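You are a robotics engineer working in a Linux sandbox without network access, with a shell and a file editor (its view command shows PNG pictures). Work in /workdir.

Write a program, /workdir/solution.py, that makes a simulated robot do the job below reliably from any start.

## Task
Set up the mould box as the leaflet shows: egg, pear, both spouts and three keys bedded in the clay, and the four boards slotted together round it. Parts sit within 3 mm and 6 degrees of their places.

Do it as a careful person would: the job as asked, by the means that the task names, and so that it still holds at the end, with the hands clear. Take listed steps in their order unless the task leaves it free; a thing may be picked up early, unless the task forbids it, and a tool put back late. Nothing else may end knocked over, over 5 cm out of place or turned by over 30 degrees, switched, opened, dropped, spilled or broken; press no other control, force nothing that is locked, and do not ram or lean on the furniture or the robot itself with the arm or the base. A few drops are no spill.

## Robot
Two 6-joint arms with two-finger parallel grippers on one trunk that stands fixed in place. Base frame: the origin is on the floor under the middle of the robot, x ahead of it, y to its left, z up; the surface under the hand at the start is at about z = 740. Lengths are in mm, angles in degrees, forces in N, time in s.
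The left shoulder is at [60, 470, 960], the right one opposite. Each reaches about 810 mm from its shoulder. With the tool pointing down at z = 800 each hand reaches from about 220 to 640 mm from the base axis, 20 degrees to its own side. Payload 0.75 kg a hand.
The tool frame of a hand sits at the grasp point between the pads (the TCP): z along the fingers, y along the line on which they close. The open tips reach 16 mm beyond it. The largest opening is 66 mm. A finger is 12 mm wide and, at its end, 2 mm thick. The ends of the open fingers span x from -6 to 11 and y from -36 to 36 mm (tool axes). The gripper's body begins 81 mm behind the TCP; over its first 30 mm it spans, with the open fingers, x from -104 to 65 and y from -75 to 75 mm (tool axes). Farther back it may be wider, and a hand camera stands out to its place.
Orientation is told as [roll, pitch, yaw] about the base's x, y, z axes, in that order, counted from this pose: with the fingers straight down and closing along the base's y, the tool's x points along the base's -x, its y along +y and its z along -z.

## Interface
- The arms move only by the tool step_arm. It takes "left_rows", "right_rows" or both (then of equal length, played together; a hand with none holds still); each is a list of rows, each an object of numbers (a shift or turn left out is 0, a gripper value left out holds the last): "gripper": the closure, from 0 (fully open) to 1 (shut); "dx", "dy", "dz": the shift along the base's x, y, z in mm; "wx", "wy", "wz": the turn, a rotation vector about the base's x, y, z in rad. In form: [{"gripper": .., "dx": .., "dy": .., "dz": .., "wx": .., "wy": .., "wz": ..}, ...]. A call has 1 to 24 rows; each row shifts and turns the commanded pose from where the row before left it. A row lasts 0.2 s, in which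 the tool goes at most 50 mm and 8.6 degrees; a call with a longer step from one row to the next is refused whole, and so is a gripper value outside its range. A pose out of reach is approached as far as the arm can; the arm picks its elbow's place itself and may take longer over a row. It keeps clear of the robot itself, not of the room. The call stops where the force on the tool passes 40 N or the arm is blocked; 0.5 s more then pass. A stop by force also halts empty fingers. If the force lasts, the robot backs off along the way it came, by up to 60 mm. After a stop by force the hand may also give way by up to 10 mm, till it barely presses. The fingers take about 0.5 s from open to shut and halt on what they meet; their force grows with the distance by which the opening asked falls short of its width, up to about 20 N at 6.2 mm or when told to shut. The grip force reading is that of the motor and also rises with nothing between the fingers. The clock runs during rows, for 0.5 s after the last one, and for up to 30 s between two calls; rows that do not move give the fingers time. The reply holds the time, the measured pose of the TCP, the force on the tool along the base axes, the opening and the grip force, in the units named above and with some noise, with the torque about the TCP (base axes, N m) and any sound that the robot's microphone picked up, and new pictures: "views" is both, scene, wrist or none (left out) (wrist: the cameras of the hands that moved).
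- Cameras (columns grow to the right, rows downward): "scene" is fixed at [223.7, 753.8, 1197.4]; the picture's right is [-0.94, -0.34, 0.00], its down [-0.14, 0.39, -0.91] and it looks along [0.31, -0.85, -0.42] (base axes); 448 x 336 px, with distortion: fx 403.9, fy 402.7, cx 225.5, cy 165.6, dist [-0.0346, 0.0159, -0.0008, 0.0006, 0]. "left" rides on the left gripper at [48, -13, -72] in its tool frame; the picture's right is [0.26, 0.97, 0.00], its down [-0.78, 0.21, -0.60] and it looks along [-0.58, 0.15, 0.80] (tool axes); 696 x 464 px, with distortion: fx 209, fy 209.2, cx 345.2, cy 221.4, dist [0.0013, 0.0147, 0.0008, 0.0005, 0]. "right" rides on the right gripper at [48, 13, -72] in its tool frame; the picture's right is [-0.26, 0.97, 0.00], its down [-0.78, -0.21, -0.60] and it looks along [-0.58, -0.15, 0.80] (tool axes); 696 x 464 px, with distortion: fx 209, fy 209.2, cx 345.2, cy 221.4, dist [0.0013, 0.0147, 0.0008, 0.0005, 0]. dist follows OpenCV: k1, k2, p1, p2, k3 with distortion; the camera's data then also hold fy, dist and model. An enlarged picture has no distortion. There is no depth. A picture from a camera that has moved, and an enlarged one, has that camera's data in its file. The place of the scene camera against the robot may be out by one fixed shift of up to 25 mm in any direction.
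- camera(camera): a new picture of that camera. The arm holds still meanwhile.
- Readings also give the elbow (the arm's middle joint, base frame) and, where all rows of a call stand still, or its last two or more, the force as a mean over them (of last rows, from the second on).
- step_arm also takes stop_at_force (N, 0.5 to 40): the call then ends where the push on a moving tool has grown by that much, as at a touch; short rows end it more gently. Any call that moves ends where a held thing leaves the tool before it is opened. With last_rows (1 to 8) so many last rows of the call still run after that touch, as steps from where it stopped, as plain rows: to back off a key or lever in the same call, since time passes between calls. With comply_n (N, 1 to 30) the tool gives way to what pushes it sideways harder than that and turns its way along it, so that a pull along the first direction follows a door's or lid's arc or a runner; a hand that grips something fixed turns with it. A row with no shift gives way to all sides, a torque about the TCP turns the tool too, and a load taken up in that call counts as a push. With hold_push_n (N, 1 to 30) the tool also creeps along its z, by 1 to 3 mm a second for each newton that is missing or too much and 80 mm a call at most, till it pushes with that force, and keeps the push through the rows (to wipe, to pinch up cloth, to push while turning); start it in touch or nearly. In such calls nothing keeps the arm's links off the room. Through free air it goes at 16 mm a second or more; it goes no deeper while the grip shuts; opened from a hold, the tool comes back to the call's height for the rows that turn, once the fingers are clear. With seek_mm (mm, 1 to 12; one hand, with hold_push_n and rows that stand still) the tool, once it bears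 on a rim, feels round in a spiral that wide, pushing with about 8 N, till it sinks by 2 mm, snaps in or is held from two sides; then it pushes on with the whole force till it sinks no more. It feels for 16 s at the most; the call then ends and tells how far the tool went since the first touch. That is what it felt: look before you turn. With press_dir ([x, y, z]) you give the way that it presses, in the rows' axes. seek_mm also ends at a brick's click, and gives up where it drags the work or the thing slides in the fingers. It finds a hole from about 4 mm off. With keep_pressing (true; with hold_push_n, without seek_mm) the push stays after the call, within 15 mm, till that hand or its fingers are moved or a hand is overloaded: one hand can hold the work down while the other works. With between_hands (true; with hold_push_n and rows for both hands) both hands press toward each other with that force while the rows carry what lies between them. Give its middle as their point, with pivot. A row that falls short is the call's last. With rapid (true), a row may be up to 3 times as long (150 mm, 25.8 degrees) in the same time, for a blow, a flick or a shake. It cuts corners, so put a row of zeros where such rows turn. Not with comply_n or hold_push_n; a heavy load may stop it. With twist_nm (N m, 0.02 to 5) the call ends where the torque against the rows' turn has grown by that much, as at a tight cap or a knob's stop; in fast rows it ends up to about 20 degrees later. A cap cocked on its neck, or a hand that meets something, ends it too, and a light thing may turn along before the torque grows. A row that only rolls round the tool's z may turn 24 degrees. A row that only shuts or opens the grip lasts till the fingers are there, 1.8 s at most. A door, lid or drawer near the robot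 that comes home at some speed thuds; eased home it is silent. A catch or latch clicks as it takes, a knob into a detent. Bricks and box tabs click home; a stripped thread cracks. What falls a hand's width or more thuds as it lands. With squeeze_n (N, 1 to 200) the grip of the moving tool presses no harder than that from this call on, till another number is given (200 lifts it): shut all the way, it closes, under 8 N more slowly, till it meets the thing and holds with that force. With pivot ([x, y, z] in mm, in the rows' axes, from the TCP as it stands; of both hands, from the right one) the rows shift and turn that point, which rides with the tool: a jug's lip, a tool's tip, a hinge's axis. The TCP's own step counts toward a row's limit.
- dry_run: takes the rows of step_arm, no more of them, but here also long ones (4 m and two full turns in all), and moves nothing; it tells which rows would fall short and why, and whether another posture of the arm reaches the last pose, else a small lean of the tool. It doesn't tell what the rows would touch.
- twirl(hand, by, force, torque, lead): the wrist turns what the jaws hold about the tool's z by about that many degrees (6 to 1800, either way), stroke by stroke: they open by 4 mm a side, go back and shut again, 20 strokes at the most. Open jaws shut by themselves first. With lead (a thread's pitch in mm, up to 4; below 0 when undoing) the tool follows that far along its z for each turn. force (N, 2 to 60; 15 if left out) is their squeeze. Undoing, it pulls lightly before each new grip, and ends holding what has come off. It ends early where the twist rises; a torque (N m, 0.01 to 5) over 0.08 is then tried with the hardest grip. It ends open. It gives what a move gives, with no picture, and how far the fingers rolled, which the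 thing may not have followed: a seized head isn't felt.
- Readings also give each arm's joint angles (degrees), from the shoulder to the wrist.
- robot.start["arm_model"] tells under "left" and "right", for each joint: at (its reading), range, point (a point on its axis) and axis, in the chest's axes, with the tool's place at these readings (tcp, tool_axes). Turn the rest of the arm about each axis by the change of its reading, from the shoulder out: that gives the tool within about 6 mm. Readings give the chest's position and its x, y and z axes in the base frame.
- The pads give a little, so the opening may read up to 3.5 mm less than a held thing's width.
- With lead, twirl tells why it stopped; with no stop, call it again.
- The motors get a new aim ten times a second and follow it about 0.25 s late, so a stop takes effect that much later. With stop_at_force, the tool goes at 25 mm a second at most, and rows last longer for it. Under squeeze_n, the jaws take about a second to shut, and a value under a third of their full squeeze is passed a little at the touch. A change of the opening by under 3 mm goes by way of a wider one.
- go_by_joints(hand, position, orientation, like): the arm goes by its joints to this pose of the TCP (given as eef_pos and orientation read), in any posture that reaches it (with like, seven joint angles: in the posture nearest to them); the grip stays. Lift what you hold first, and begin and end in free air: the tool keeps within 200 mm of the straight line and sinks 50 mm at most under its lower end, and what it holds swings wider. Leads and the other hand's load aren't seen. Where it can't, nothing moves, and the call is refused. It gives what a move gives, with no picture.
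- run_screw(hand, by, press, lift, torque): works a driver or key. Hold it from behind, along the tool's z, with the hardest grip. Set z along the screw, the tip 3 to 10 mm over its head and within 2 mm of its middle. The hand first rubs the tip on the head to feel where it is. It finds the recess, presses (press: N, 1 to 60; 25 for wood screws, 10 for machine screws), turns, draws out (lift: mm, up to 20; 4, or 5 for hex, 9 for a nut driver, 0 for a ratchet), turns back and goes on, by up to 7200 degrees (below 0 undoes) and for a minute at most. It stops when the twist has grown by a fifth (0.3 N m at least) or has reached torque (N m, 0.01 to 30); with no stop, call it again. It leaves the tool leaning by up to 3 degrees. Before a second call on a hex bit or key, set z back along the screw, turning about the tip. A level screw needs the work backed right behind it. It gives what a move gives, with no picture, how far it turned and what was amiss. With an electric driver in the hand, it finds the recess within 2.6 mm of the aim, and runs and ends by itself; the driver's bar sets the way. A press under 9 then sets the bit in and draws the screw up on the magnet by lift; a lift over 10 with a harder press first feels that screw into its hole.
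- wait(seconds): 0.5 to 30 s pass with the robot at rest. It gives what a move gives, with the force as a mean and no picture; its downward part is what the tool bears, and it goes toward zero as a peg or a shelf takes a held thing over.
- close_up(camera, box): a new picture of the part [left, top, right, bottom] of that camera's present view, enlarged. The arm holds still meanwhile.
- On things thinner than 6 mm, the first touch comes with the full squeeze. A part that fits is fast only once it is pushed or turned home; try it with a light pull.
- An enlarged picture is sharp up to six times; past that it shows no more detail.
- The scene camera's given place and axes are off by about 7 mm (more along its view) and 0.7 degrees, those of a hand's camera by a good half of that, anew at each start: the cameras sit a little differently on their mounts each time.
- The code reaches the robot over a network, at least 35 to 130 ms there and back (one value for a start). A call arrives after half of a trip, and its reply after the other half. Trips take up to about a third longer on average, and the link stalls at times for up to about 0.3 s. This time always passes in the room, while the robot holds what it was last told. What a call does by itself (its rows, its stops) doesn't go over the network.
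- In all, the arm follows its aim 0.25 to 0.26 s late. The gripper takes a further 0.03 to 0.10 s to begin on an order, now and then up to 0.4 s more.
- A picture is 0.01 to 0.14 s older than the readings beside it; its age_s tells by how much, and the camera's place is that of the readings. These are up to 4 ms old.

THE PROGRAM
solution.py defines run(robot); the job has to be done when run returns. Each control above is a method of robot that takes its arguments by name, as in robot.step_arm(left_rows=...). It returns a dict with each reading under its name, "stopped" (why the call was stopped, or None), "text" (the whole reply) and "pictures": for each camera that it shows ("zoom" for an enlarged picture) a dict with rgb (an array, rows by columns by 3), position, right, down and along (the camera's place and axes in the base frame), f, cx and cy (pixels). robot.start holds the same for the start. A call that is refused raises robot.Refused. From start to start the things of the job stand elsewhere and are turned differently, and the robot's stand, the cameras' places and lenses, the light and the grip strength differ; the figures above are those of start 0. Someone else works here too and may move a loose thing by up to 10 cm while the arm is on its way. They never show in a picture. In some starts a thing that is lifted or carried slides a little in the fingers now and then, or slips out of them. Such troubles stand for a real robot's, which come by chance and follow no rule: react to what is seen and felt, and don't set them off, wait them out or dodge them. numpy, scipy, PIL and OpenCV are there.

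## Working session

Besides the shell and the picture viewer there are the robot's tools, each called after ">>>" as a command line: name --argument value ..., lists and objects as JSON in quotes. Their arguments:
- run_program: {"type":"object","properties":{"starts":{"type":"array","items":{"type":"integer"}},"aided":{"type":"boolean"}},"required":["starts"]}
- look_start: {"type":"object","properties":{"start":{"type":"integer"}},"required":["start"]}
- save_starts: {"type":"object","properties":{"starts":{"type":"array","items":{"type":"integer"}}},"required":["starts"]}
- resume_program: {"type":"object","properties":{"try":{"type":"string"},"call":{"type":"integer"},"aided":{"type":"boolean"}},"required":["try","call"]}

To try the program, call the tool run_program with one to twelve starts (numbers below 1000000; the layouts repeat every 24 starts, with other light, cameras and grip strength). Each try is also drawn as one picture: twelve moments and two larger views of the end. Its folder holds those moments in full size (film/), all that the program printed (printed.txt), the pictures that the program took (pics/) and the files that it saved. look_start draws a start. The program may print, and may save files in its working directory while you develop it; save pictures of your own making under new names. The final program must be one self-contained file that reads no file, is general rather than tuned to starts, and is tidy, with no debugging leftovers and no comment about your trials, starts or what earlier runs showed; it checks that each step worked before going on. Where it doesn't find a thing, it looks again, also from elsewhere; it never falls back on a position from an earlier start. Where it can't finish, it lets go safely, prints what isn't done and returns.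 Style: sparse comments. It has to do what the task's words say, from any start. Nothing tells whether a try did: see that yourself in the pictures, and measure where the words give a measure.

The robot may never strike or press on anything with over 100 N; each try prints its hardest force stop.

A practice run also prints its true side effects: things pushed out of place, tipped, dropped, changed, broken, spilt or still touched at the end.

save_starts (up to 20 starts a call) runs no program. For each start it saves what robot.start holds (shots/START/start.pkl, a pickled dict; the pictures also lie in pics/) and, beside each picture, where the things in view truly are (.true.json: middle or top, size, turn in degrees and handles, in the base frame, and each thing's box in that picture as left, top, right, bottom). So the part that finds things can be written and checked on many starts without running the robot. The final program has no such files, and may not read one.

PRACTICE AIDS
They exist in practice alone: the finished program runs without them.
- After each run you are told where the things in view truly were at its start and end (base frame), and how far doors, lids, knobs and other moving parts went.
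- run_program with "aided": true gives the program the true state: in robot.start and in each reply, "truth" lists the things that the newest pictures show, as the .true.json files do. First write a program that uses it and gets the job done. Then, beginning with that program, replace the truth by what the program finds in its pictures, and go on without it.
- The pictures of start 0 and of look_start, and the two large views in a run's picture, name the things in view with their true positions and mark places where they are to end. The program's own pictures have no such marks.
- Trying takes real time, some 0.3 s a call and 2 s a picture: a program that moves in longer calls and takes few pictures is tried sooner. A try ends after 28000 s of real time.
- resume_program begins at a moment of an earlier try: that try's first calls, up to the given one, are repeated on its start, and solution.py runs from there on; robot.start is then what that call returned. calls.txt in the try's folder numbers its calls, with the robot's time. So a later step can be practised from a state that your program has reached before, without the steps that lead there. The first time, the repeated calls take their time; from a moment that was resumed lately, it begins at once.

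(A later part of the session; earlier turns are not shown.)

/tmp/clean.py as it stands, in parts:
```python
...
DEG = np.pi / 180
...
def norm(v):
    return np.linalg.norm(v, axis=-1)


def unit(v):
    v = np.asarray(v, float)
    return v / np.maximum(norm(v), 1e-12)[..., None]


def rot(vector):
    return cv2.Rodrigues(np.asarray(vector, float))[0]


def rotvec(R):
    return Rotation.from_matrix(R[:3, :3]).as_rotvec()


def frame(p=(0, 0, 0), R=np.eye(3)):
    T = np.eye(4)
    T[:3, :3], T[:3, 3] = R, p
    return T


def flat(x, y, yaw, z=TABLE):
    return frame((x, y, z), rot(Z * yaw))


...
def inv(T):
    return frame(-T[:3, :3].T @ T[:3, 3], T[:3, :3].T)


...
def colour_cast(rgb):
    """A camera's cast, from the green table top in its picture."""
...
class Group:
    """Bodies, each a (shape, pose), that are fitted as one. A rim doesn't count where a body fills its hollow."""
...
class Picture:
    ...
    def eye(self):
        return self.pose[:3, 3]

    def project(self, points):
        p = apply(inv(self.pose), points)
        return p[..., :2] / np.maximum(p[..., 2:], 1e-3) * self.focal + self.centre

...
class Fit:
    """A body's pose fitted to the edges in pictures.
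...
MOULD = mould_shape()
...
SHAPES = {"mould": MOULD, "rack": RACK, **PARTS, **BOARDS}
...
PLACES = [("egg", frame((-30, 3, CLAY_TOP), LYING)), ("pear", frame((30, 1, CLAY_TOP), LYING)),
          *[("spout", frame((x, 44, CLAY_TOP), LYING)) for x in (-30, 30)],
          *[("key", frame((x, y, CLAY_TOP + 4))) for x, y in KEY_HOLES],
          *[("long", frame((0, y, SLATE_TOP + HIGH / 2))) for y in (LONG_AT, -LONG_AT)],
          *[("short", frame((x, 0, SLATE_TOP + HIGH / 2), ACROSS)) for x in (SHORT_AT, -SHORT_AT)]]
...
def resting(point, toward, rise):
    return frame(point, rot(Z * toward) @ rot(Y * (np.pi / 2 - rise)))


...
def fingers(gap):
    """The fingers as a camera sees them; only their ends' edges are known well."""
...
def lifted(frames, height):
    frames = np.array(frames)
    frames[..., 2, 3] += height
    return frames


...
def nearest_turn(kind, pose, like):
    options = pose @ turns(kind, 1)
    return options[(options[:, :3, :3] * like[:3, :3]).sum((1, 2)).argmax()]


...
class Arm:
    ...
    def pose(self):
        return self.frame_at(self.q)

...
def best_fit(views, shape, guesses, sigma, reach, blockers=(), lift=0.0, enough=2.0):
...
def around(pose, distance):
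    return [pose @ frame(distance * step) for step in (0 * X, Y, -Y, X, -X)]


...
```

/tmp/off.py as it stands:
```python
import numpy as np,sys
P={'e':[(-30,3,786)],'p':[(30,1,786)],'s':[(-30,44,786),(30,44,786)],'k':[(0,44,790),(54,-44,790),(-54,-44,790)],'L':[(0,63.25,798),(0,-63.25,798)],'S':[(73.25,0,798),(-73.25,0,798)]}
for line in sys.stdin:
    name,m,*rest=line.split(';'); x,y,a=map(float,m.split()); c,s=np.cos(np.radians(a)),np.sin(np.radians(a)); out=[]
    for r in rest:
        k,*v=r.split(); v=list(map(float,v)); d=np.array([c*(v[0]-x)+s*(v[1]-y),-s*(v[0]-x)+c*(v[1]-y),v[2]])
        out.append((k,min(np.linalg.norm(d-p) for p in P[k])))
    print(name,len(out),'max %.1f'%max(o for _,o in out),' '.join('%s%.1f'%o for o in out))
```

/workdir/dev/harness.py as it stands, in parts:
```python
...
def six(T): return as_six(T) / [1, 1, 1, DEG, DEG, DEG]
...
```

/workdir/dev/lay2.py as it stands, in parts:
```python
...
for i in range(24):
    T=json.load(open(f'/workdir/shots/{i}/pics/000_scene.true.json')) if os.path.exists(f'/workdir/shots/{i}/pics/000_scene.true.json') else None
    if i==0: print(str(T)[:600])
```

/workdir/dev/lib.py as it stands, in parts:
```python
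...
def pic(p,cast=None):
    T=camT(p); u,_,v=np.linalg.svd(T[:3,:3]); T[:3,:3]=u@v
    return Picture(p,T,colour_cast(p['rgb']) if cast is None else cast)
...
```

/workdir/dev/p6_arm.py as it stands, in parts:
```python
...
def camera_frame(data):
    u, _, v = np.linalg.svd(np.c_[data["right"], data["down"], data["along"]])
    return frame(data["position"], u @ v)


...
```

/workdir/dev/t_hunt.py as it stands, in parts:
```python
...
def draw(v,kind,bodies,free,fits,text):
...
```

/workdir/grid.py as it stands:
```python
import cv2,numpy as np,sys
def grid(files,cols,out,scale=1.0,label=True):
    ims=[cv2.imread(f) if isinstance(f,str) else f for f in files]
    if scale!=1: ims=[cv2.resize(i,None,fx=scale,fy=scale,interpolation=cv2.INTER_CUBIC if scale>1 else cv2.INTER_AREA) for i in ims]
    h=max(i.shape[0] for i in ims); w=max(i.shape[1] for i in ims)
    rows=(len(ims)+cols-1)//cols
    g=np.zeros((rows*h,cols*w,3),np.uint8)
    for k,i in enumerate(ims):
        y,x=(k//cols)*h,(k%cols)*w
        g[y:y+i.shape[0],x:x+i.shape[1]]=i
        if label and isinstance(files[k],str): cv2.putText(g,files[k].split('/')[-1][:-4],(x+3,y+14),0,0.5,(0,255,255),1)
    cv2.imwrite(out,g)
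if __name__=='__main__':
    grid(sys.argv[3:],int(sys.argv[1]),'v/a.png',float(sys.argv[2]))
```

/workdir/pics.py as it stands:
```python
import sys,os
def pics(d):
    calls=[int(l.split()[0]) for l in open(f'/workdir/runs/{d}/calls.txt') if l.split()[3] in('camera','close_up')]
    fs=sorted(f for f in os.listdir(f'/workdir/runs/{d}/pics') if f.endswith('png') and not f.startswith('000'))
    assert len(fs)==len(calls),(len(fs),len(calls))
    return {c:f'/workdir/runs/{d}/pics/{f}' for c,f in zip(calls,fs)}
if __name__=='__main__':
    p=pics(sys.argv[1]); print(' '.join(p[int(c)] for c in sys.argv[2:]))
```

```bash
cd /workdir; sed -i "s/fs=sorted(f for f in os.listdir(f'\/workdir\/runs\/{d}\/pics') if f.endswith('png') and not f.startswith('000'))/fs=sorted((f for f in os.listdir(f'\/workdir\/runs\/{d}\/pics') if f.endswith('png') and not f.startswith('000')),key=lambda f:int(f.split('_')[0]))/" pics.py; python3 - <<'E'
from pics import pics
p=pics('045_start198')
t={int(l.split()[0]):l.split()[1] for l in open('runs/045_start198/calls.txt')}
print(' '.join(f"{t[c]}:{f.split('/')[-1][:-4]}" for c,f in p.items() if 560<float(t[c])<1300))
E
cat > dev/t_key.py <<'E'
from off import *
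import json
def load(f):
    J=json.load(open(f[:-3]+'json')); J['rgb']=cv2.imread(f)[...,::-1].copy(); return J
def run(d,mx,my,yaw,wides,zmax=12):
    fs=sorted(glob.glob(f'/workdir/runs/{d}/pics/*.png'),key=lambda f:int(os.path.basename(f).split('_')[0]))
    for w in wides:
        i=[k for k,f in enumerate(fs) if os.path.basename(f).startswith('%03d_'%w)][0]
        J=load(fs[i]); cast=colour_cast(load(fs[1 if 'right' in fs[i] else 0].replace('000_left','000_'+fs[i].split('_')[-1][:-4]).replace('000_right','000_'+fs[i].split('_')[-1][:-4]).replace('000_scene','000_'+fs[i].split('_')[-1][:-4]))['rgb'])
        P=pic(J,cast); M=flat(mx,my,yaw*DEG)
        shape=Group([(MOULD,np.eye(4))]+[(SHAPES[k],p) for k,p in PLACES[:(11 if w>600 else 6)]])
        fit=best_fit([P],shape,around(M,12),[15,15,15,.05,.05,.07],35,[],40)
        M=fit.pose; print(d,w,'mould',round(fit.support,2))
        for f in fs[i+1:i+zmax]:
            if 'zoom' not in f: break
            Jz=load(f)
            if norm(np.array(Jz['position'])-J['position'])>3: continue
            V=pic(Jz,cast)
            for idx in (4,5,6):
                place=M@PLACES[idx][1]; px=V.project(place[:3,3])
                if norm(px-V.size/2)>90: continue
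                others=[(MOULD,lifted(M,-1))]+[(SHAPES[k],M@p) for n,(k,p) in enumerate(PLACES[:(11 if w>600 else 7)]) if n!=idx]
                up=best_fit([V],SHAPES['key'],[place],[2,2,1.5,.03,.03,1e-3],6,others)
                t=time.time()
                ly=max((Fit([V],SHAPES['key'],resting(place[:3,3]+5*Z,a,0),[5,5,2,.2,.2,.25],8,others,frame(place[:3,3]+5*Z,rot(Z*a))) for a in np.arange(10)*np.pi/5),key=lambda f:f.support*f.seen)
                print('  ',os.path.basename(f),idx,'up %.2f seen %.0f'%(up.support,up.seen),(up.pose-place)[:3,3],'lying %.2f seen %.0f'%(ly.support,ly.seen),(ly.pose-place)[:3,3],'rise %.0f'%(np.arcsin(ly.pose[2,2])/DEG),'%.1fs'%(time.time()-t))
if __name__=='__main__':
    run('045_start196',471,-63,81,[258,289,363,367,419,621])
E
cd dev; python3 t_key.py
```

```text
578.2:417_left 578.4:418_zoom 585.6:422_left 585.8:423_zoom 603.1:436_left 603.4:437_zoom 609.0:439_left 625.6:447_left 633.8:451_left 634.0:452_zoom 643.0:457_left 643.2:458_zoom 660.5:471_left 660.8:472_zoom 665.5:474_left 675.2:480_left 690.2:485_left 690.5:486_zoom 699.5:492_left 699.8:493_zoom 724.8:509_left 725.0:510_zoom 740.9:516_left 752.3:523_left 762.8:527_left 763.6:528_zoom 779.4:536_left 780.0:537_zoom 794.0:544_left 794.7:545_zoom 807.2:550_left 820.5:559_left 835.8:565_left 846.2:569_left 847.1:570_zoom 849.9:572_left 850.8:573_zoom 853.9:575_left 854.5:576_zoom 870.2:586_left 870.9:587_zoom 884.6:594_left 885.5:595_zoom 898.8:602_left 899.5:603_zoom 913.2:611_left 914.1:612_zoom 919.0:615_left 919.9:616_zoom 933.2:624_left 933.9:625_zoom 947.4:632_left 948.2:633_zoom 962.0:641_left 962.6:642_zoom 976.0:649_left 976.7:650_zoom 990.6:657_left 991.2:658_zoom 1015.5:670_left 1029.5:678_left 1029.7:679_zoom 1029.9:680_zoom 1033.3:682_left 1034.0:683_zoom 1034.2:684_zoom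 1045.2:688_right 1045.5:689_zoom 1045.7:690_zoom 1055.5:693_left 1055.7:694_zoom 1059.0:697_left 1059.3:698_zoom 1062.0:700_left 1062.2:701_zoom 1066.0:703_left 1076.4:709_left 1085.9:712_left 1086.8:713_zoom 1100.0:720_left 1101.0:721_zoom 1109.9:726_left 1110.6:727_zoom 1115.9:732_left 1116.8:733_zoom 1119.8:735_left 1120.6:736_zoom 1136.6:745_left 1137.4:746_zoom 1144.5:750_left 1145.2:751_zoom 1152.0:755_left 1152.7:756_zoom 1178.8:769_left 1186.3:774_left 1208.0:786_left 1208.2:787_zoom 1208.3:788_zoom 1211.1:790_left 1211.3:791_zoom 1211.5:792_zoom 1214.3:794_left 1214.5:795_zoom 1217.2:797_left 1217.3:798_zoom 1229.6:802_left 1244.5:809_left 1254.7:813_left 1255.3:814_zoom 1269.0:821_left 1269.6:822_zoom 1276.7:826_left 1277.6:827_zoom 1291.7:834_left 1292.3:835_zoom
045_start196 258 mould 0.78
   260_zoom.png 4 up 0.94 seen 79 [-0.35  0.64  2.36] lying 0.96 seen 92 [-0.11  0.12  1.07] rise 38 0.2s
045_start196 289 mould 0.74
   291_zoom.png 5 up 1.00 seen 70 [-0.05  0.12  0.83] lying 0.59 seen 106 [1.99 1.73 2.08] rise 14 0.2s
045_start196 363 mould 0.87
   365_zoom.png 6 up 0.79 seen 83 [ 0.55 -1.1   4.37] lying 0.91 seen 106 [-0.39  0.55  7.64] rise -2 0.2s
045_start196 367 mould 0.88
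   373_zoom.png 4 up 1.00 seen 75 [ 0.54 -0.14  1.33] lying 0.59 seen 107 [-2.52 -0.37  1.85] rise 19 0.2s
   374_zoom.png 5 up 0.99 seen 81 [-0.05 -0.4   2.7 ] lying 0.72 seen 105 [ 0.79 -0.34  5.34] rise 22 0.2s
   375_zoom.png 6 up 0.66 seen 85 [ 1.11 -1.99  2.15] lying 0.90 seen 103 [-3.67  2.   11.01] rise -19 0.2s
045_start196 419 mould 0.9
   425_zoom.png 4 up 1.00 seen 81 [ 0.8  -1.08  3.16] lying 0.84 seen 104 [-0.74 -1.39  4.8 ] rise 38 0.2s
   427_zoom.png 6 up 0.59 seen 73 [ 0.7  -2.69  0.81] lying 0.80 seen 109 [-1.24  0.63  6.66] rise 8 0.2s
045_start196 621 mould 0.86
   627_zoom.png 4 up 1.00 seen 75 [-0.14 -0.46 -0.37] lying 0.51 seen 133 [-1.75  3.78  5.31] rise 13 0.3s
   629_zoom.png 6 up 0.61 seen 80 [ 0.82 -2.4  -0.06] lying 0.69 seen 95 [-3.46  2.18  8.28] rise 21 0.2s
```

```bash
cd /workdir; grep -n -A12 "def detail_hook" dev/harness.py; cat runs/04[134]_start*/printed.txt | grep -i "inspect\|check" | head -8; P=runs/045_start198/pics; python3 grid.py 4 0.56 $P/471_left.png $P/509_left.png $P/510_zoom.png $P/527_left.png $P/536_left.png $P/544_left.png $P/545_zoom.png $P/569_left.png $P/575_left.png $P/576_zoom.png $P/586_left.png $P/587_zoom.png $P/678_left.png $P/682_left.png $P/688_right.png $P/689_zoom.png
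```

```text
(no output)
```

View /workdir/v/a.png

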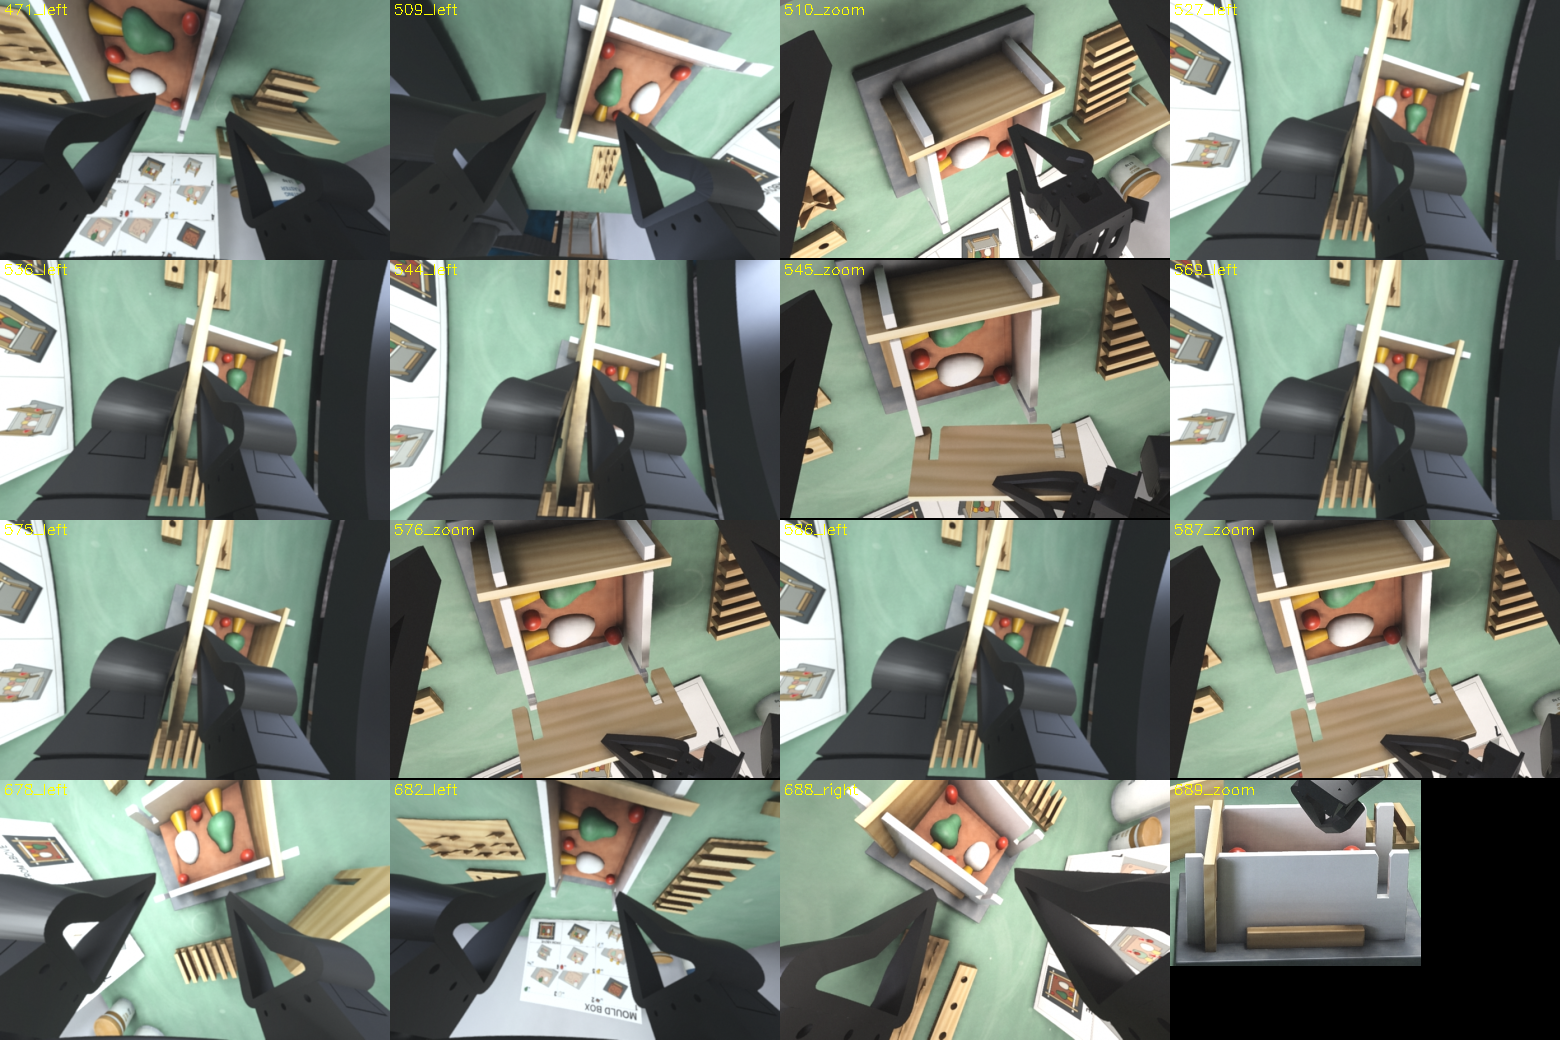

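```bash
cd /workdir; cat > dev/t_short.py <<'E'
from t_key import *
d='045_start198'; D=f'/workdir/runs/{d}/pics/'
cl=colour_cast(load(D+'000_left.png')['rgb']); cr=colour_cast(load(D+'000_right.png')['rgb'])
print([(k,p[:3,3]) for k,p in PLACES[7:]])
ims=[]
for a,b in ((527,528),(536,537),(569,570),(575,576),(586,587),(594,595),(602,603),(615,616),(632,633),(657,658)):
    A=pic(load(D+'%d_left.png'%a),cl); B=pic(load(D+'%d_zoom.png'%b),cr)
    M=flat(449,39,170*DEG)
    shape=Group([(MOULD,np.eye(4))]+[(SHAPES[k],p) for n,(k,p) in enumerate(PLACES) if n<9 or (n>=9 and p[0,3]>0)])
    tool=A.pose@inv(frame((48,-13,-72),np.c_[unit(np.array([.26,.97,0])),unit(np.array([-.78,.21,-.6])),unit(np.array([-.58,.15,.8]))]))
    A.blockers=[(fingers(6),tool)]
    fa=best_fit([A],shape,around(M,14),[15,15,15,.05,.05,.07],35,[],40); fb=best_fit([B],shape,around(M,14),[15,15,15,.05,.05,.07],35,[],40)
    B.pose=fa.pose@inv(fb.pose)@B.pose; M=fa.pose
    B.blockers=[(fingers(6),tool)]
    place=[p for k,p in PLACES[9:] if p[0,3]<0][0]
    g=M@lifted(place,88)
    f=best_fit([A,B],SHAPES['short'],[g@frame((x,y,z)) for x in (-8,0,8) for y in (0,) for z in (-8,0,8)],[8,6,8,.06,.1,.05],16,[(shape,M)])
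    rel=inv(M)@f.pose
    print(a,'mould %.2f %.2f'%(fa.support,fb.support),M[:3,3],'board %.2f'%f.support,(rel-place)[:3,3],rotvec(nearest_turn('short',rel,place)[:3,:3]@place[:3,:3].T)/DEG,'tool in board',(inv(f.pose)@tool)[:3,3],'lean %.0f'%(np.arccos(-tool[2,2])/DEG))
    fb2=Fit([B],SHAPES['short'],f.pose,[1,1,1,.01,.01,.01],3,[]); ims.append(draw(B,[fb2]))
grid(ims,4,'/workdir/v/a.png',0.56)
E
cd dev; time python3 t_short.py; cd ..; ls runs/044_start190; grep -h -i "key" runs/044_start190/printed.txt | head -20; grep -n "detail_hook" -A8 dev/harness.py | head -30
```

```text
[('long', array([ 0.  , 63.25, 58.  ])), ('long', array([  0.  , -63.25,  58.  ])), ('short', array([73.25,  0.  , 58.  ])), ('short', array([-73.25,   0.  ,  58.  ]))]
527 mould 0.57 0.66 [444.01  37.34 737.46] board 0.89 [ -8.64 -20.84  77.75] [-3.63  1.36  1.49] tool in board [-18.    -1.1   37.26] lean 35
536 mould 0.63 0.70 [444.52  39.23 738.69] board 0.86 [ -1.63 -17.73  89.83] [-7.2   0.92  1.05] tool in board [-20.57  -1.74  33.36] lean 38
569 mould 0.59 0.76 [443.4   37.78 738.96] board 0.89 [-2.94 -0.61 84.17] [-1.07  0.54 -0.02] tool in board [-7.05 -9.15 37.28] lean 36
575 mould 0.58 0.74 [442.61  36.17 737.96] board 0.91 [-1.59  2.65 84.05] [-1.21 -1.73  2.88] tool in board [-6.09 -9.34 37.88] lean 36
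586 mould 0.56 0.75 [443.11  37.19 738.44] board 0.90 [-0.58  2.06 86.92] [ 0.08 -2.22  2.74] tool in board [-6.6  -9.27 36.47] lean 36
594 mould 0.59 0.73 [442.87  36.   737.83] board 0.92 [ 0.66  0.19 78.04] [-1.61 -1.65  3.12] tool in board [-5.64 -9.53 42.83] lean 35
602 mould 0.58 0.71 [443.08  36.47 738.24] board 0.82 [ 3.29  1.66 79.35] [ 0.14 -0.17  0.56] tool in board [-4.77 -5.61 43.37] lean 35
615 mould 0.62 0.75 [443.2   38.1  739.16] board 0.90 [-0.45  1.26 85.35] [-1.45 -1.31  3.13] tool in board [-7.3  -9.74 43.58] lean 35
632 mould 0.63 0.77 [443.8   38.51 739.85] board 0.90 [-0.6   0.7  90.31] [-0.98 -0.7   2.08] tool in board [ -7.51 -11.34  43.22] lean 35
657 mould 0.63 0.77 [443.69  38.47 739.5 ] board 0.91 [-0.42  2.29 89.11] [-1.07 -0.59  2.75] tool in board [-8.   -9.91 43.09] lean 35
calls.txt
film
film.png
hunts.pkl
kept.pkl
lenses.pkl
log.txt
moves.pkl
o017_mould.jpg
o019_mould.jpg
o021_mould.jpg
o023_mould.jpg
o025_mould.jpg
o028_mould.jpg
o030_mould.jpg
o032_mould.jpg
o034_mould.jpg
o036_mould.jpg
o044_rack.jpg
o045_egg.jpg
o046_pear.jpg
o048_spout.jpg
o049_spout.jpg
o052_key.jpg
o053_key.jpg
o055_key.jpg
o057_key.jpg
o059_prop0.jpg
o061_prop1.jpg
o063_mould.jpg
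o084_mould.jpg
o087_egg.jpg
o093_held0.jpg
o096_mould.jpg
o098_held0.jpg
o098_held1.jpg
o098_mould.jpg
o105_mould.jpg
o106_mould.jpg
o107_set0_0.jpg
o107_set1_0.jpg
o110_pear.jpg
o116_held0.jpg
o118_mould.jpg
o120_held0.jpg
o120_held1.jpg
o120_mould.jpg
o128_mould.jpg
o129_mould.jpg
o130_set0_1.jpg
o130_set1_1.jpg
o132_spout.jpg
o140_held0.jpg
o142_mould.jpg
o144_held0.jpg
o144_held1.jpg
o144_mould.jpg
o151_mould.jpg
o153_held0.jpg
o153_held1.jpg
o153_mould.jpg
o158_mould.jpg
o160_held0.jpg
o160_held1.jpg
o160_mould.jpg
o166_mould.jpg
o167_mould.jpg
o168_set0_2.jpg
o168_set1_2.jpg
o181_mould.jpg
o182_mould.jpg
o183_set0_2.jpg
o183_set1_2.jpg
o186_spout.jpg
o192_held0.jpg
o194_mould.jpg
o196_held0.jpg
o196_held1.jpg
o196_mould.jpg
o200_mould.jpg
o202_held0.jpg
o202_held1.jpg
o202_mould.jpg
o208_mould.jpg
o209_mould.jpg
o210_set0_3.jpg
o210_set1_3.jpg
o222_mould.jpg
o223_mould.jpg
o224_set0_3.jpg
o224_set1_3.jpg
o227_prop0.jpg
o227_prop1.jpg
o230_prop0.jpg
o230_prop1.jpg
o231_hunt0.jpg
o231_hunt1.jpg
o233_key.jpg
o241_held0.jpg
o243_mould.jpg
o245_held0.jpg
o245_held1.jpg
o245_mould.jpg
o252_mould.jpg
o254_held0.jpg
o254_held1.jpg
o254_mould.jpg
o257_mould.jpg
o259_held0.jpg
o259_held1.jpg
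o259_mould.jpg
o265_mould.jpg
o266_mould.jpg
o267_set0_4.jpg
o267_set1_4.jpg
o273_key.jpg
o280_held0.jpg
o282_mould.jpg
o284_held0.jpg
o284_held1.jpg
o284_mould.jpg
o288_mould.jpg
o290_held0.jpg
o290_held1.jpg
o290_mould.jpg
o292_mould.jpg
o294_held0.jpg
o294_held1.jpg
o294_mould.jpg
o300_mould.jpg
o301_mould.jpg
o302_set0_5.jpg
o302_set1_5.jpg
o305_key.jpg
o311_held0.jpg
o314_mould.jpg
o316_held0.jpg
o316_held1.jpg
o316_mould.jpg
o318_mould.jpg
o320_held0.jpg
o320_held1.jpg
o320_mould.jpg
o326_mould.jpg
o327_mould.jpg
o328_set0_6.jpg
o328_set1_6.jpg
o330_mould.jpg
o331_mould.jpg
o332_set0_0.jpg
o332_set1_0.jpg
o333_set0_1.jpg
o333_set1_1.jpg
o334_set0_3.jpg
o334_set1_3.jpg
o335_set0_2.jpg
o335_set1_2.jpg
o336_set0_6.jpg
o336_set1_6.jpg
o337_set0_4.jpg
o337_set1_4.jpg
o338_set0_5.jpg
o338_set1_5.jpg
o347_held0.jpg
o355_prop0.jpg
o355_prop1.jpg
o358_prop0.jpg
o358_prop1.jpg
o359_hunt0.jpg
o359_hunt1.jpg
o361_prop0.jpg
o361_prop1.jpg
o362_hunt0.jpg
o362_hunt1.jpg
o372_held0.jpg
o377_mould.jpg
o378_held0.jpg
o378_held1.jpg
o378_mould.jpg
o385_mould.jpg
o386_held0.jpg
o386_held1.jpg
o386_mould.jpg
o389_mould.jpg
o390_held0.jpg
o390_held1.jpg
o390_mould.jpg
o402_mould.jpg
o403_mould.jpg
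o403_set0_7.jpg
o403_set1_7.jpg
o411_held0.jpg
o418_prop0.jpg
o418_prop1.jpg
o421_prop0.jpg
o421_prop1.jpg
o422_hunt0.jpg
o422_hunt1.jpg
o424_prop0.jpg
o424_prop1.jpg
o425_hunt0.jpg
o425_hunt1.jpg
o434_held0.jpg
o436_held0.jpg
o453_held0.jpg
o460_mould.jpg
o461_held0.jpg
o461_held1.jpg
o461_mould.jpg
o463_mould.jpg
o464_held0.jpg
o464_held1.jpg
o464_mould.jpg
o476_mould.jpg
o477_mould.jpg
o477_set0_8.jpg
o477_set1_8.jpg
o485_held0.jpg
o493_prop0.jpg
o493_prop1.jpg
o496_prop0.jpg
o496_prop1.jpg
o497_hunt0.jpg
o497_hunt1.jpg
o505_held0.jpg
o510_mould.jpg
o511_held0.jpg
o511_held1.jpg
o511_mould.jpg
o517_mould.jpg
o518_held0.jpg
o518_held1.jpg
o518_mould.jpg
o534_mould.jpg
o535_mould.jpg
o535_set0_9.jpg
o535_set1_9.jpg
o545_held0.jpg
o553_prop0.jpg
o553_prop1.jpg
o556_prop0.jpg
o556_prop1.jpg
o557_hunt0.jpg
o557_hunt1.jpg
o566_held0.jpg
o568_held0.jpg
o582_held0.jpg
o585_held0.jpg
o600_held0.jpg
o606_mould.jpg
o607_held0.jpg
o607_held1.jpg
o607_mould.jpg
o614_mould.jpg
o615_held0.jpg
o615_held1.jpg
o615_mould.jpg
o631_mould.jpg
o632_mould.jpg
o632_set0_10.jpg
o632_set1_10.jpg
o636_mould.jpg
o637_mould.jpg
o637_set0_9.jpg
o637_set1_9.jpg
o638_set0_0.jpg
o638_set1_0.jpg
o639_set0_1.jpg
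o639_set1_1.jpg
o640_set0_3.jpg
o640_set1_3.jpg
o641_set0_2.jpg
o641_set1_2.jpg
o642_set0_6.jpg
o642_set1_6.jpg
o643_set0_4.jpg
o643_set1_4.jpg
o644_set0_10.jpg
o644_set0_5.jpg
o644_set0_7.jpg
o644_set0_8.jpg
o644_set1_10.jpg
o644_set1_5.jpg
o644_set1_7.jpg
o644_set1_8.jpg
pics
printed.txt
solution.py
state_0.pkl
state_1.pkl
state_10.pkl
state_2.pkl
state_3.pkl
state_4.pkl
state_5.pkl
state_6.pkl
state_7.pkl
state_8.pkl
state_9.pkl
state_a.pkl
state_b.pkl
state_z.pkl
Trying again: no hand can take the key
107:Job.detail_hook = hook
108-_advance = Job.advance
109-def advance(self, index):
110-    if not self.occupant(index) and not os.path.exists("state_%d.pkl" % index): checkpoint(self, index)
111-    return _advance(self, index)
112-Job.advance = advance
113-class Pk(pickle.Pickler):
114-    def persistent_id(s, o):
115-        if o is ROBOT: return "ROBOT"
real	0m28.871s
user	0m51.989s
sys	0m0.104s
```

View /workdir/v/a.png

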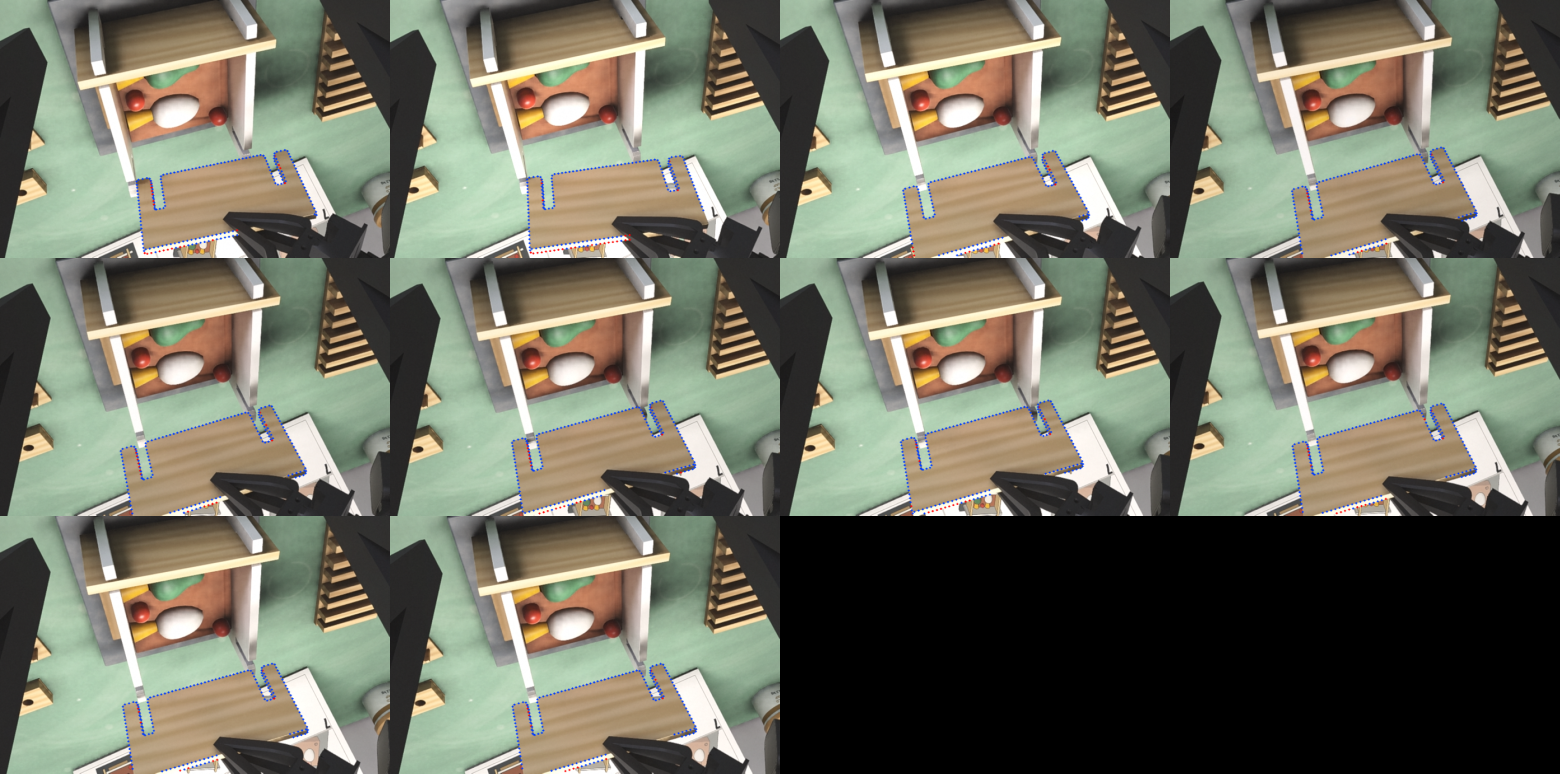

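```bash
cd /workdir; sed -n 95,107p dev/harness.py; cat runs/04[134]_start*/log.txt | grep -a "set .*key\|key.*set\|^ *[0-9.]* *set" | head -5; cat > dev/t_s2.py <<'E'
from t_key import *
d='045_start198'; D=f'/workdir/runs/{d}/pics/'
cl=colour_cast(load(D+'000_left.png')['rgb'])
ims=[]
for a in (536,575,602):
    A=pic(load(D+'%d_left.png'%a),cl)
    M=flat(449,39,170*DEG)
    shape=Group([(MOULD,np.eye(4))]+[(SHAPES[k],p) for n,(k,p) in enumerate(PLACES) if n<9 or (n>=9 and p[0,3]>0)])
    tool=A.pose@inv(frame((48,-13,-72),np.c_[unit(np.array([.26,.97,0])),unit(np.array([-.78,.21,-.6])),unit(np.array([-.58,.15,.8]))]))
    A.blockers=[(fingers(6),tool)]
    fa=best_fit([A],shape,around(M,14),[15,15,15,.05,.05,.07],35,[],40)
    print(a,fa.support,fa.seen,six(fa.pose),np.sqrt(np.diag(fa.covariance)), (inv(fa.pose)@tool)[:3,3], (inv(fa.pose)@tool)[:3,1])
    ims.append(draw(A,[fa],s=3)[200:1200,800:1700])
grid(ims,3,'/workdir/v/a.png',0.6)
E
cd dev; python3 t_s2.py; cd ..; awk '$2>845 && $2<935' runs/045_start198/calls.txt | awk '{printf "%s:%s ",$2,substr($4,1,3)}'; grep -n "SLOT\|def board" -A3 dev/p4_things.py | head -40
```

```text
def slide(self, T, *a):
    k = len(MOVES); log("slide", self.hand, tool(self.pose), "to", T[:3, 3], "gap", self.gap)
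    try: _slide(self, T, *a)
    finally: log("slid", *[(self.frame_at(m[3])[:3, 3] - self.frame_at(m[4])[:3, 3], m[7]) for m in MOVES[k:]], "gap", self.gap)
Arm.slide = slide
def _s(self, r, thing): log("pressed", thing.kind)
spy(Job, "press", _s)
def _s(self, r, thing): log("dislodged", thing.kind, r is not None)
spy(Job, "dislodge", _s)
def hook(self, thing, fit, views, shift, turn):
    for i, v in enumerate(views): overlay("set%d_%d" % (i, thing.place), v, [fit])
    log("set", thing.place, thing.kind, thing.seated, fit.support, "off", shift, "turn", turn / DEG, len(views)); keep("set", thing.kind, views, fit.pose, self)
Job.detail_hook = hook
331   599 set 4 key True 0.98 off [0.1 0.8 0.9] turn 2.72 2
372   662 set 5 key True 1.00 off [ 0.  -0.6  0.2] turn 1.12 2
398   701 set 6 key True 0.92 off [-0.   0.1  0.3] turn 2.26 2
404   704 set 4 key True 0.87 off [ 0.3 -0.1  1.2] turn 2.19 2
405   704 set 6 key True 0.94 off [-0.1 -0.2  0.4] turn 1.14 2
536 0.6307073758372316 1396.9747338461636 [444.52  39.23 738.69   2.82  -4.16 170.38] [0.18 0.18 0.23 0.   0.   0.  ] [-72.25 -33.92 183.46] [ 1.    0.03 -0.01]
575 0.5780557123510229 1407.9814450696686 [442.61  36.17 737.96   5.54   5.46 170.36] [0.2  0.12 0.24 0.   0.   0.  ] [-66.37  -2.19 180.32] [ 1.    0.05 -0.02]
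602 0.5810387550735941 1427.8318257304595 [443.08  36.47 738.24   5.41   4.29 170.  ] [0.19 0.12 0.24 0.   0.   0.  ] [-64.44  -3.16 180.73] [ 1.    0.05 -0.02]
845.4:ste 846.1:go_ 846.2:cam 847.1:clo 849.8:ste 849.9:cam 850.8:clo 853.9:ste 853.9:cam 854.5:clo 856.4:ste 857.9:ste 859.5:ste 861.1:ste 862.7:ste 864.3:ste 866.4:ste 870.2:ste 870.2:cam 870.9:clo 873.8:ste 875.9:ste 878.1:ste 880.2:ste 882.4:ste 884.6:ste 884.6:cam 885.5:clo 887.9:ste 890.0:ste 892.2:ste 894.4:ste 896.5:ste 898.7:ste 898.8:cam 899.5:clo 902.2:ste 904.4:ste 906.6:ste 908.8:ste 910.9:ste 913.2:ste 913.2:cam 914.1:clo 916.8:ste 919.0:ste 919.0:cam 919.9:clo 921.7:ste 923.3:ste 924.9:ste 926.4:ste 928.0:ste 929.5:ste 933.1:ste 933.2:cam 933.9:clo 52:LONG_AT, SHORT_AT, SLOT, TAB = 63.25, 73.25, 5.5, 15.25
53-
54-
55:def board_shape(slot, up, material):
56-    """Origin in the middle, x along it and z up. Beyond each slot is a tab."""
57:    shape, half = Faceted(), slot + SLOT + TAB
58:    notch = [(SLOT + 1.5, 40), (SLOT, 37), (SLOT, -0.5), (-SLOT, -0.5), (-SLOT, 37), (-SLOT - 1.5, 40)]
59-    plan = [(-half, -40), (half, -40), (half, 40), *[(s * slot + x, z) for s in (1, -1) for x, z in notch], (-half, 40)]
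60-    shape.prism([(up * x, up * z) for x, z in plan], (X, Z, Y), -THICK / 2, THICK / 2, material)
61:    for x, z in (((-half, half), (-40, -0.5)), ((SLOT - slot, slot - SLOT), (-0.5, 40)),
62:                 ((slot + SLOT, half), (-0.5, 40)), ((-half, -slot - SLOT), (-0.5, 40))):
63-        shape.piece(corners(x, (-THICK / 2, THICK / 2), up * np.array(z)))
64-    shape.stress, shape.half, shape.up = 1.7 * X, half, up
65-    return shape
```

View /workdir/v/a.png

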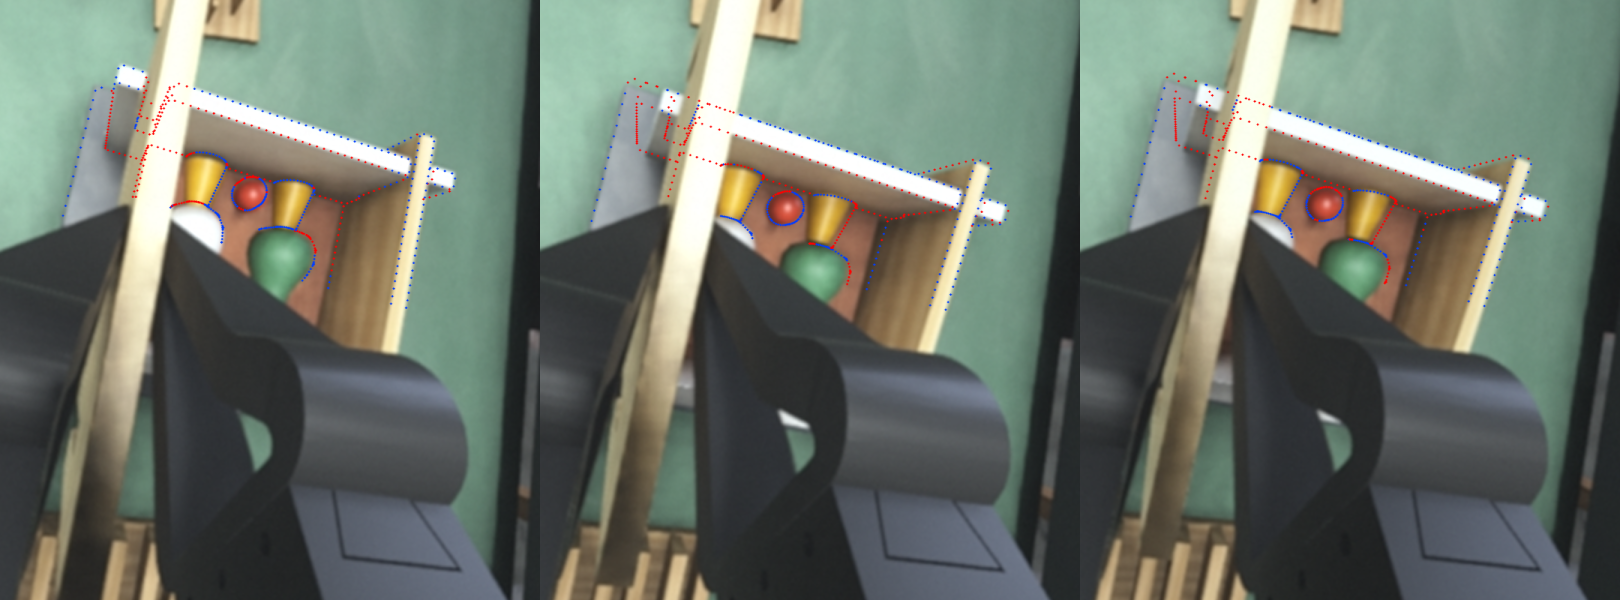

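```bash
cd /workdir; cat runs/04[0-4]_start*/log.txt | grep -a " set [456] key" | awk '{print $6,$7,$NF}' | sort -k2 -n | head -40 | tr '\n' ';'; cat runs/04[0-4]_start*/log.txt | grep -ac " set [456] key"; cat > dev/t_s3.py <<'E'
from t_key import *
d='045_start198'; D=f'/workdir/runs/{d}/pics/'
c={h:colour_cast(load(D+'000_%s.png'%h)['rgb']) for h in ('left','right','scene')}
ims=[]
parts=[(MOULD,np.eye(4))]+[(SHAPES[k],p) for k,p in PLACES[:7]]
for name,h in (('471_left','left'),('509_left','left'),('510_zoom','right'),('576_zoom','right'),('678_left','left'),('682_left','left'),('688_right','right'),('689_zoom','scene')):
    A=pic(load(D+name+'.png'),c[h]); M=flat(449,39,170*DEG)
    idx=(7,8) if name[:3]=='471' else (7,8,9)
    if 'zoom' not in name:
        s=1 if h=='left' else -1
        tool=A.pose@inv(frame((48,-13*s,-72),np.c_[unit(np.array([.26*s,.97,0])),unit(np.array([-.78,.21*s,-.6])),unit(np.array([-.58,.15*s,.8]))]))
        A.blockers=[(fingers(66),tool)]
    full=Group(parts+[(SHAPES[PLACES[i][0]],PLACES[i][1]) for i in idx])
    fa=best_fit([A],full,around(M,14),[15,15,15,.05,.05,.07],35,[],40)
    fm=Fit([A],Group(parts),fa.pose,[3,3,3,.012,.012,.015],4,[(SHAPES[PLACES[i][0]],fa.pose@PLACES[i][1]) for i in idx],fa.pose@frame(40*Z)); M=fm.pose
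    print(name,'%.2f %.2f'%(fa.support,fm.support),six(M)); fs=[fm]
    for i in idx:
        k,p=PLACES[i]; others=[(MOULD,M)]+[(SHAPES[PLACES[j][0]],M@PLACES[j][1]) for j in idx if j!=i]
        f=best_fit([A],SHAPES[k],[M@p@frame(x*X) for x in (0,5,-5,10,-10)],[3,1.5,1,.02,.012,.03],6,others); rel=inv(M)@f.pose; fs.append(f)
        print('   ',i,'%.2f'%f.support,(rel-p)[:3,3],rotvec(rel[:3,:3]@p[:3,:3].T)/DEG)
    ims.append(draw(A,fs))
grid(ims,3,'/workdir/v/a.png',0.75)
E
cd dev; python3 t_s3.py
```

```text
None 0.12 2;None 0.18 2;False 0.66 2;True 0.67 2;True 0.68 2;False 0.71 2;True 0.72 2;True 0.73 2;None 0.74 2;True 0.75 2;True 0.77 2;True 0.77 2;True 0.78 2;True 0.78 2;True 0.79 2;True 0.79 2;True 0.79 2;True 0.79 2;True 0.79 2;True 0.80 2;True 0.80 2;True 0.80 2;True 0.80 2;True 0.81 2;True 0.81 2;True 0.82 2;True 0.82 2;True 0.82 2;True 0.83 2;True 0.83 2;True 0.83 2;True 0.83 2;True 0.83 2;True 0.83 2;True 0.84 2;True 0.84 2;True 0.84 2;True 0.84 2;True 0.84 2;True 0.85 2;288
471_left 0.87 0.90 [449.39  38.11 735.24   0.95   0.65 171.82]
    7 0.89 [-5.    0.63  0.98] [ 1.59 -0.01 -0.27]
    8 0.78 [2.01 0.17 1.9 ] [-0.53 -0.08 -0.06]
509_left 0.81 0.87 [445.43  34.93 733.78  -0.48   1.57 171.6 ]
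    7 0.66 [-0.68 -0.17  1.1 ] [ 0.14  0.25 -0.07]
    8 0.66 [ 1.02 -0.08  2.53] [-0.67 -0.15  0.12]
    9 0.94 [-0.05 -0.9   2.06] [-0.19  0.86  0.16]
510_zoom 0.73 0.70 [455.64  25.02 738.42  -0.71   3.33 170.98]
    7 0.83 [-0.26  0.36  0.77] [-0.08 -0.06 -0.26]
    8 0.62 [0.67 0.43 1.12] [-0.27 -0.08 -0.27]
    9 0.83 [-0.28 -0.31  0.68] [-0.27  0.19  0.36]
576_zoom 0.74 0.86 [446.58  28.55 738.3    1.38   2.78 171.81]
    7 0.89 [ 8.37 -0.21  1.5 ] [0.37 0.34 0.02]
    8 0.89 [-0.31 -0.58 -0.05] [-0.18  0.38  0.13]
    9 0.89 [ 3.66 -0.07  0.08] [-0.07  0.6  -3.08]
678_left 0.79 0.90 [448.46  37.79 734.56   0.48   1.15 171.89]
    7 0.76 [ 6.63 -0.32  0.95] [ 0.85 -0.39  0.23]
    8 0.81 [-1.25 -1.06  2.51] [-0.76 -0.14  0.03]
    9 0.99 [ 2.81 -0.88  1.82] [ 0.09 -0.46 -3.5 ]
682_left 0.69 0.81 [447.92  37.33 735.73   1.     0.59 171.67]
    7 0.75 [ 5.59 -0.49 -0.34] [ 0.79 -0.26 -0.14]
    8 0.71 [-1.06  0.19  0.48] [-0.09  0.15  0.41]
    9 0.98 [ 2.4   0.04 -0.31] [-0.04  0.36 -3.13]
688_right 0.71 0.89 [441.66  41.98 745.13   2.12  -0.92 172.91]
    7 0.78 [ 6.48 -0.67  1.29] [ 0.62 -0.06  0.04]
    8 0.85 [-0.03  0.81  1.33] [-0.16  0.43 -0.4 ]
    9 0.74 [2.65 0.02 0.92] [ 0.41 -0.09 -3.46]
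689_zoom 0.75 0.93 [440.05  23.36 727.52   0.74  -0.93 171.22]
    7 0.69 [6.42 2.16 2.15] [-0.31  0.3  -0.55]
    8 0.77 [-0.77  3.63  0.67] [-1.24  0.04  0.22]
    9 0.33 [ -0.9  -13.87   0.73] [0.71 0.29 0.05]
```

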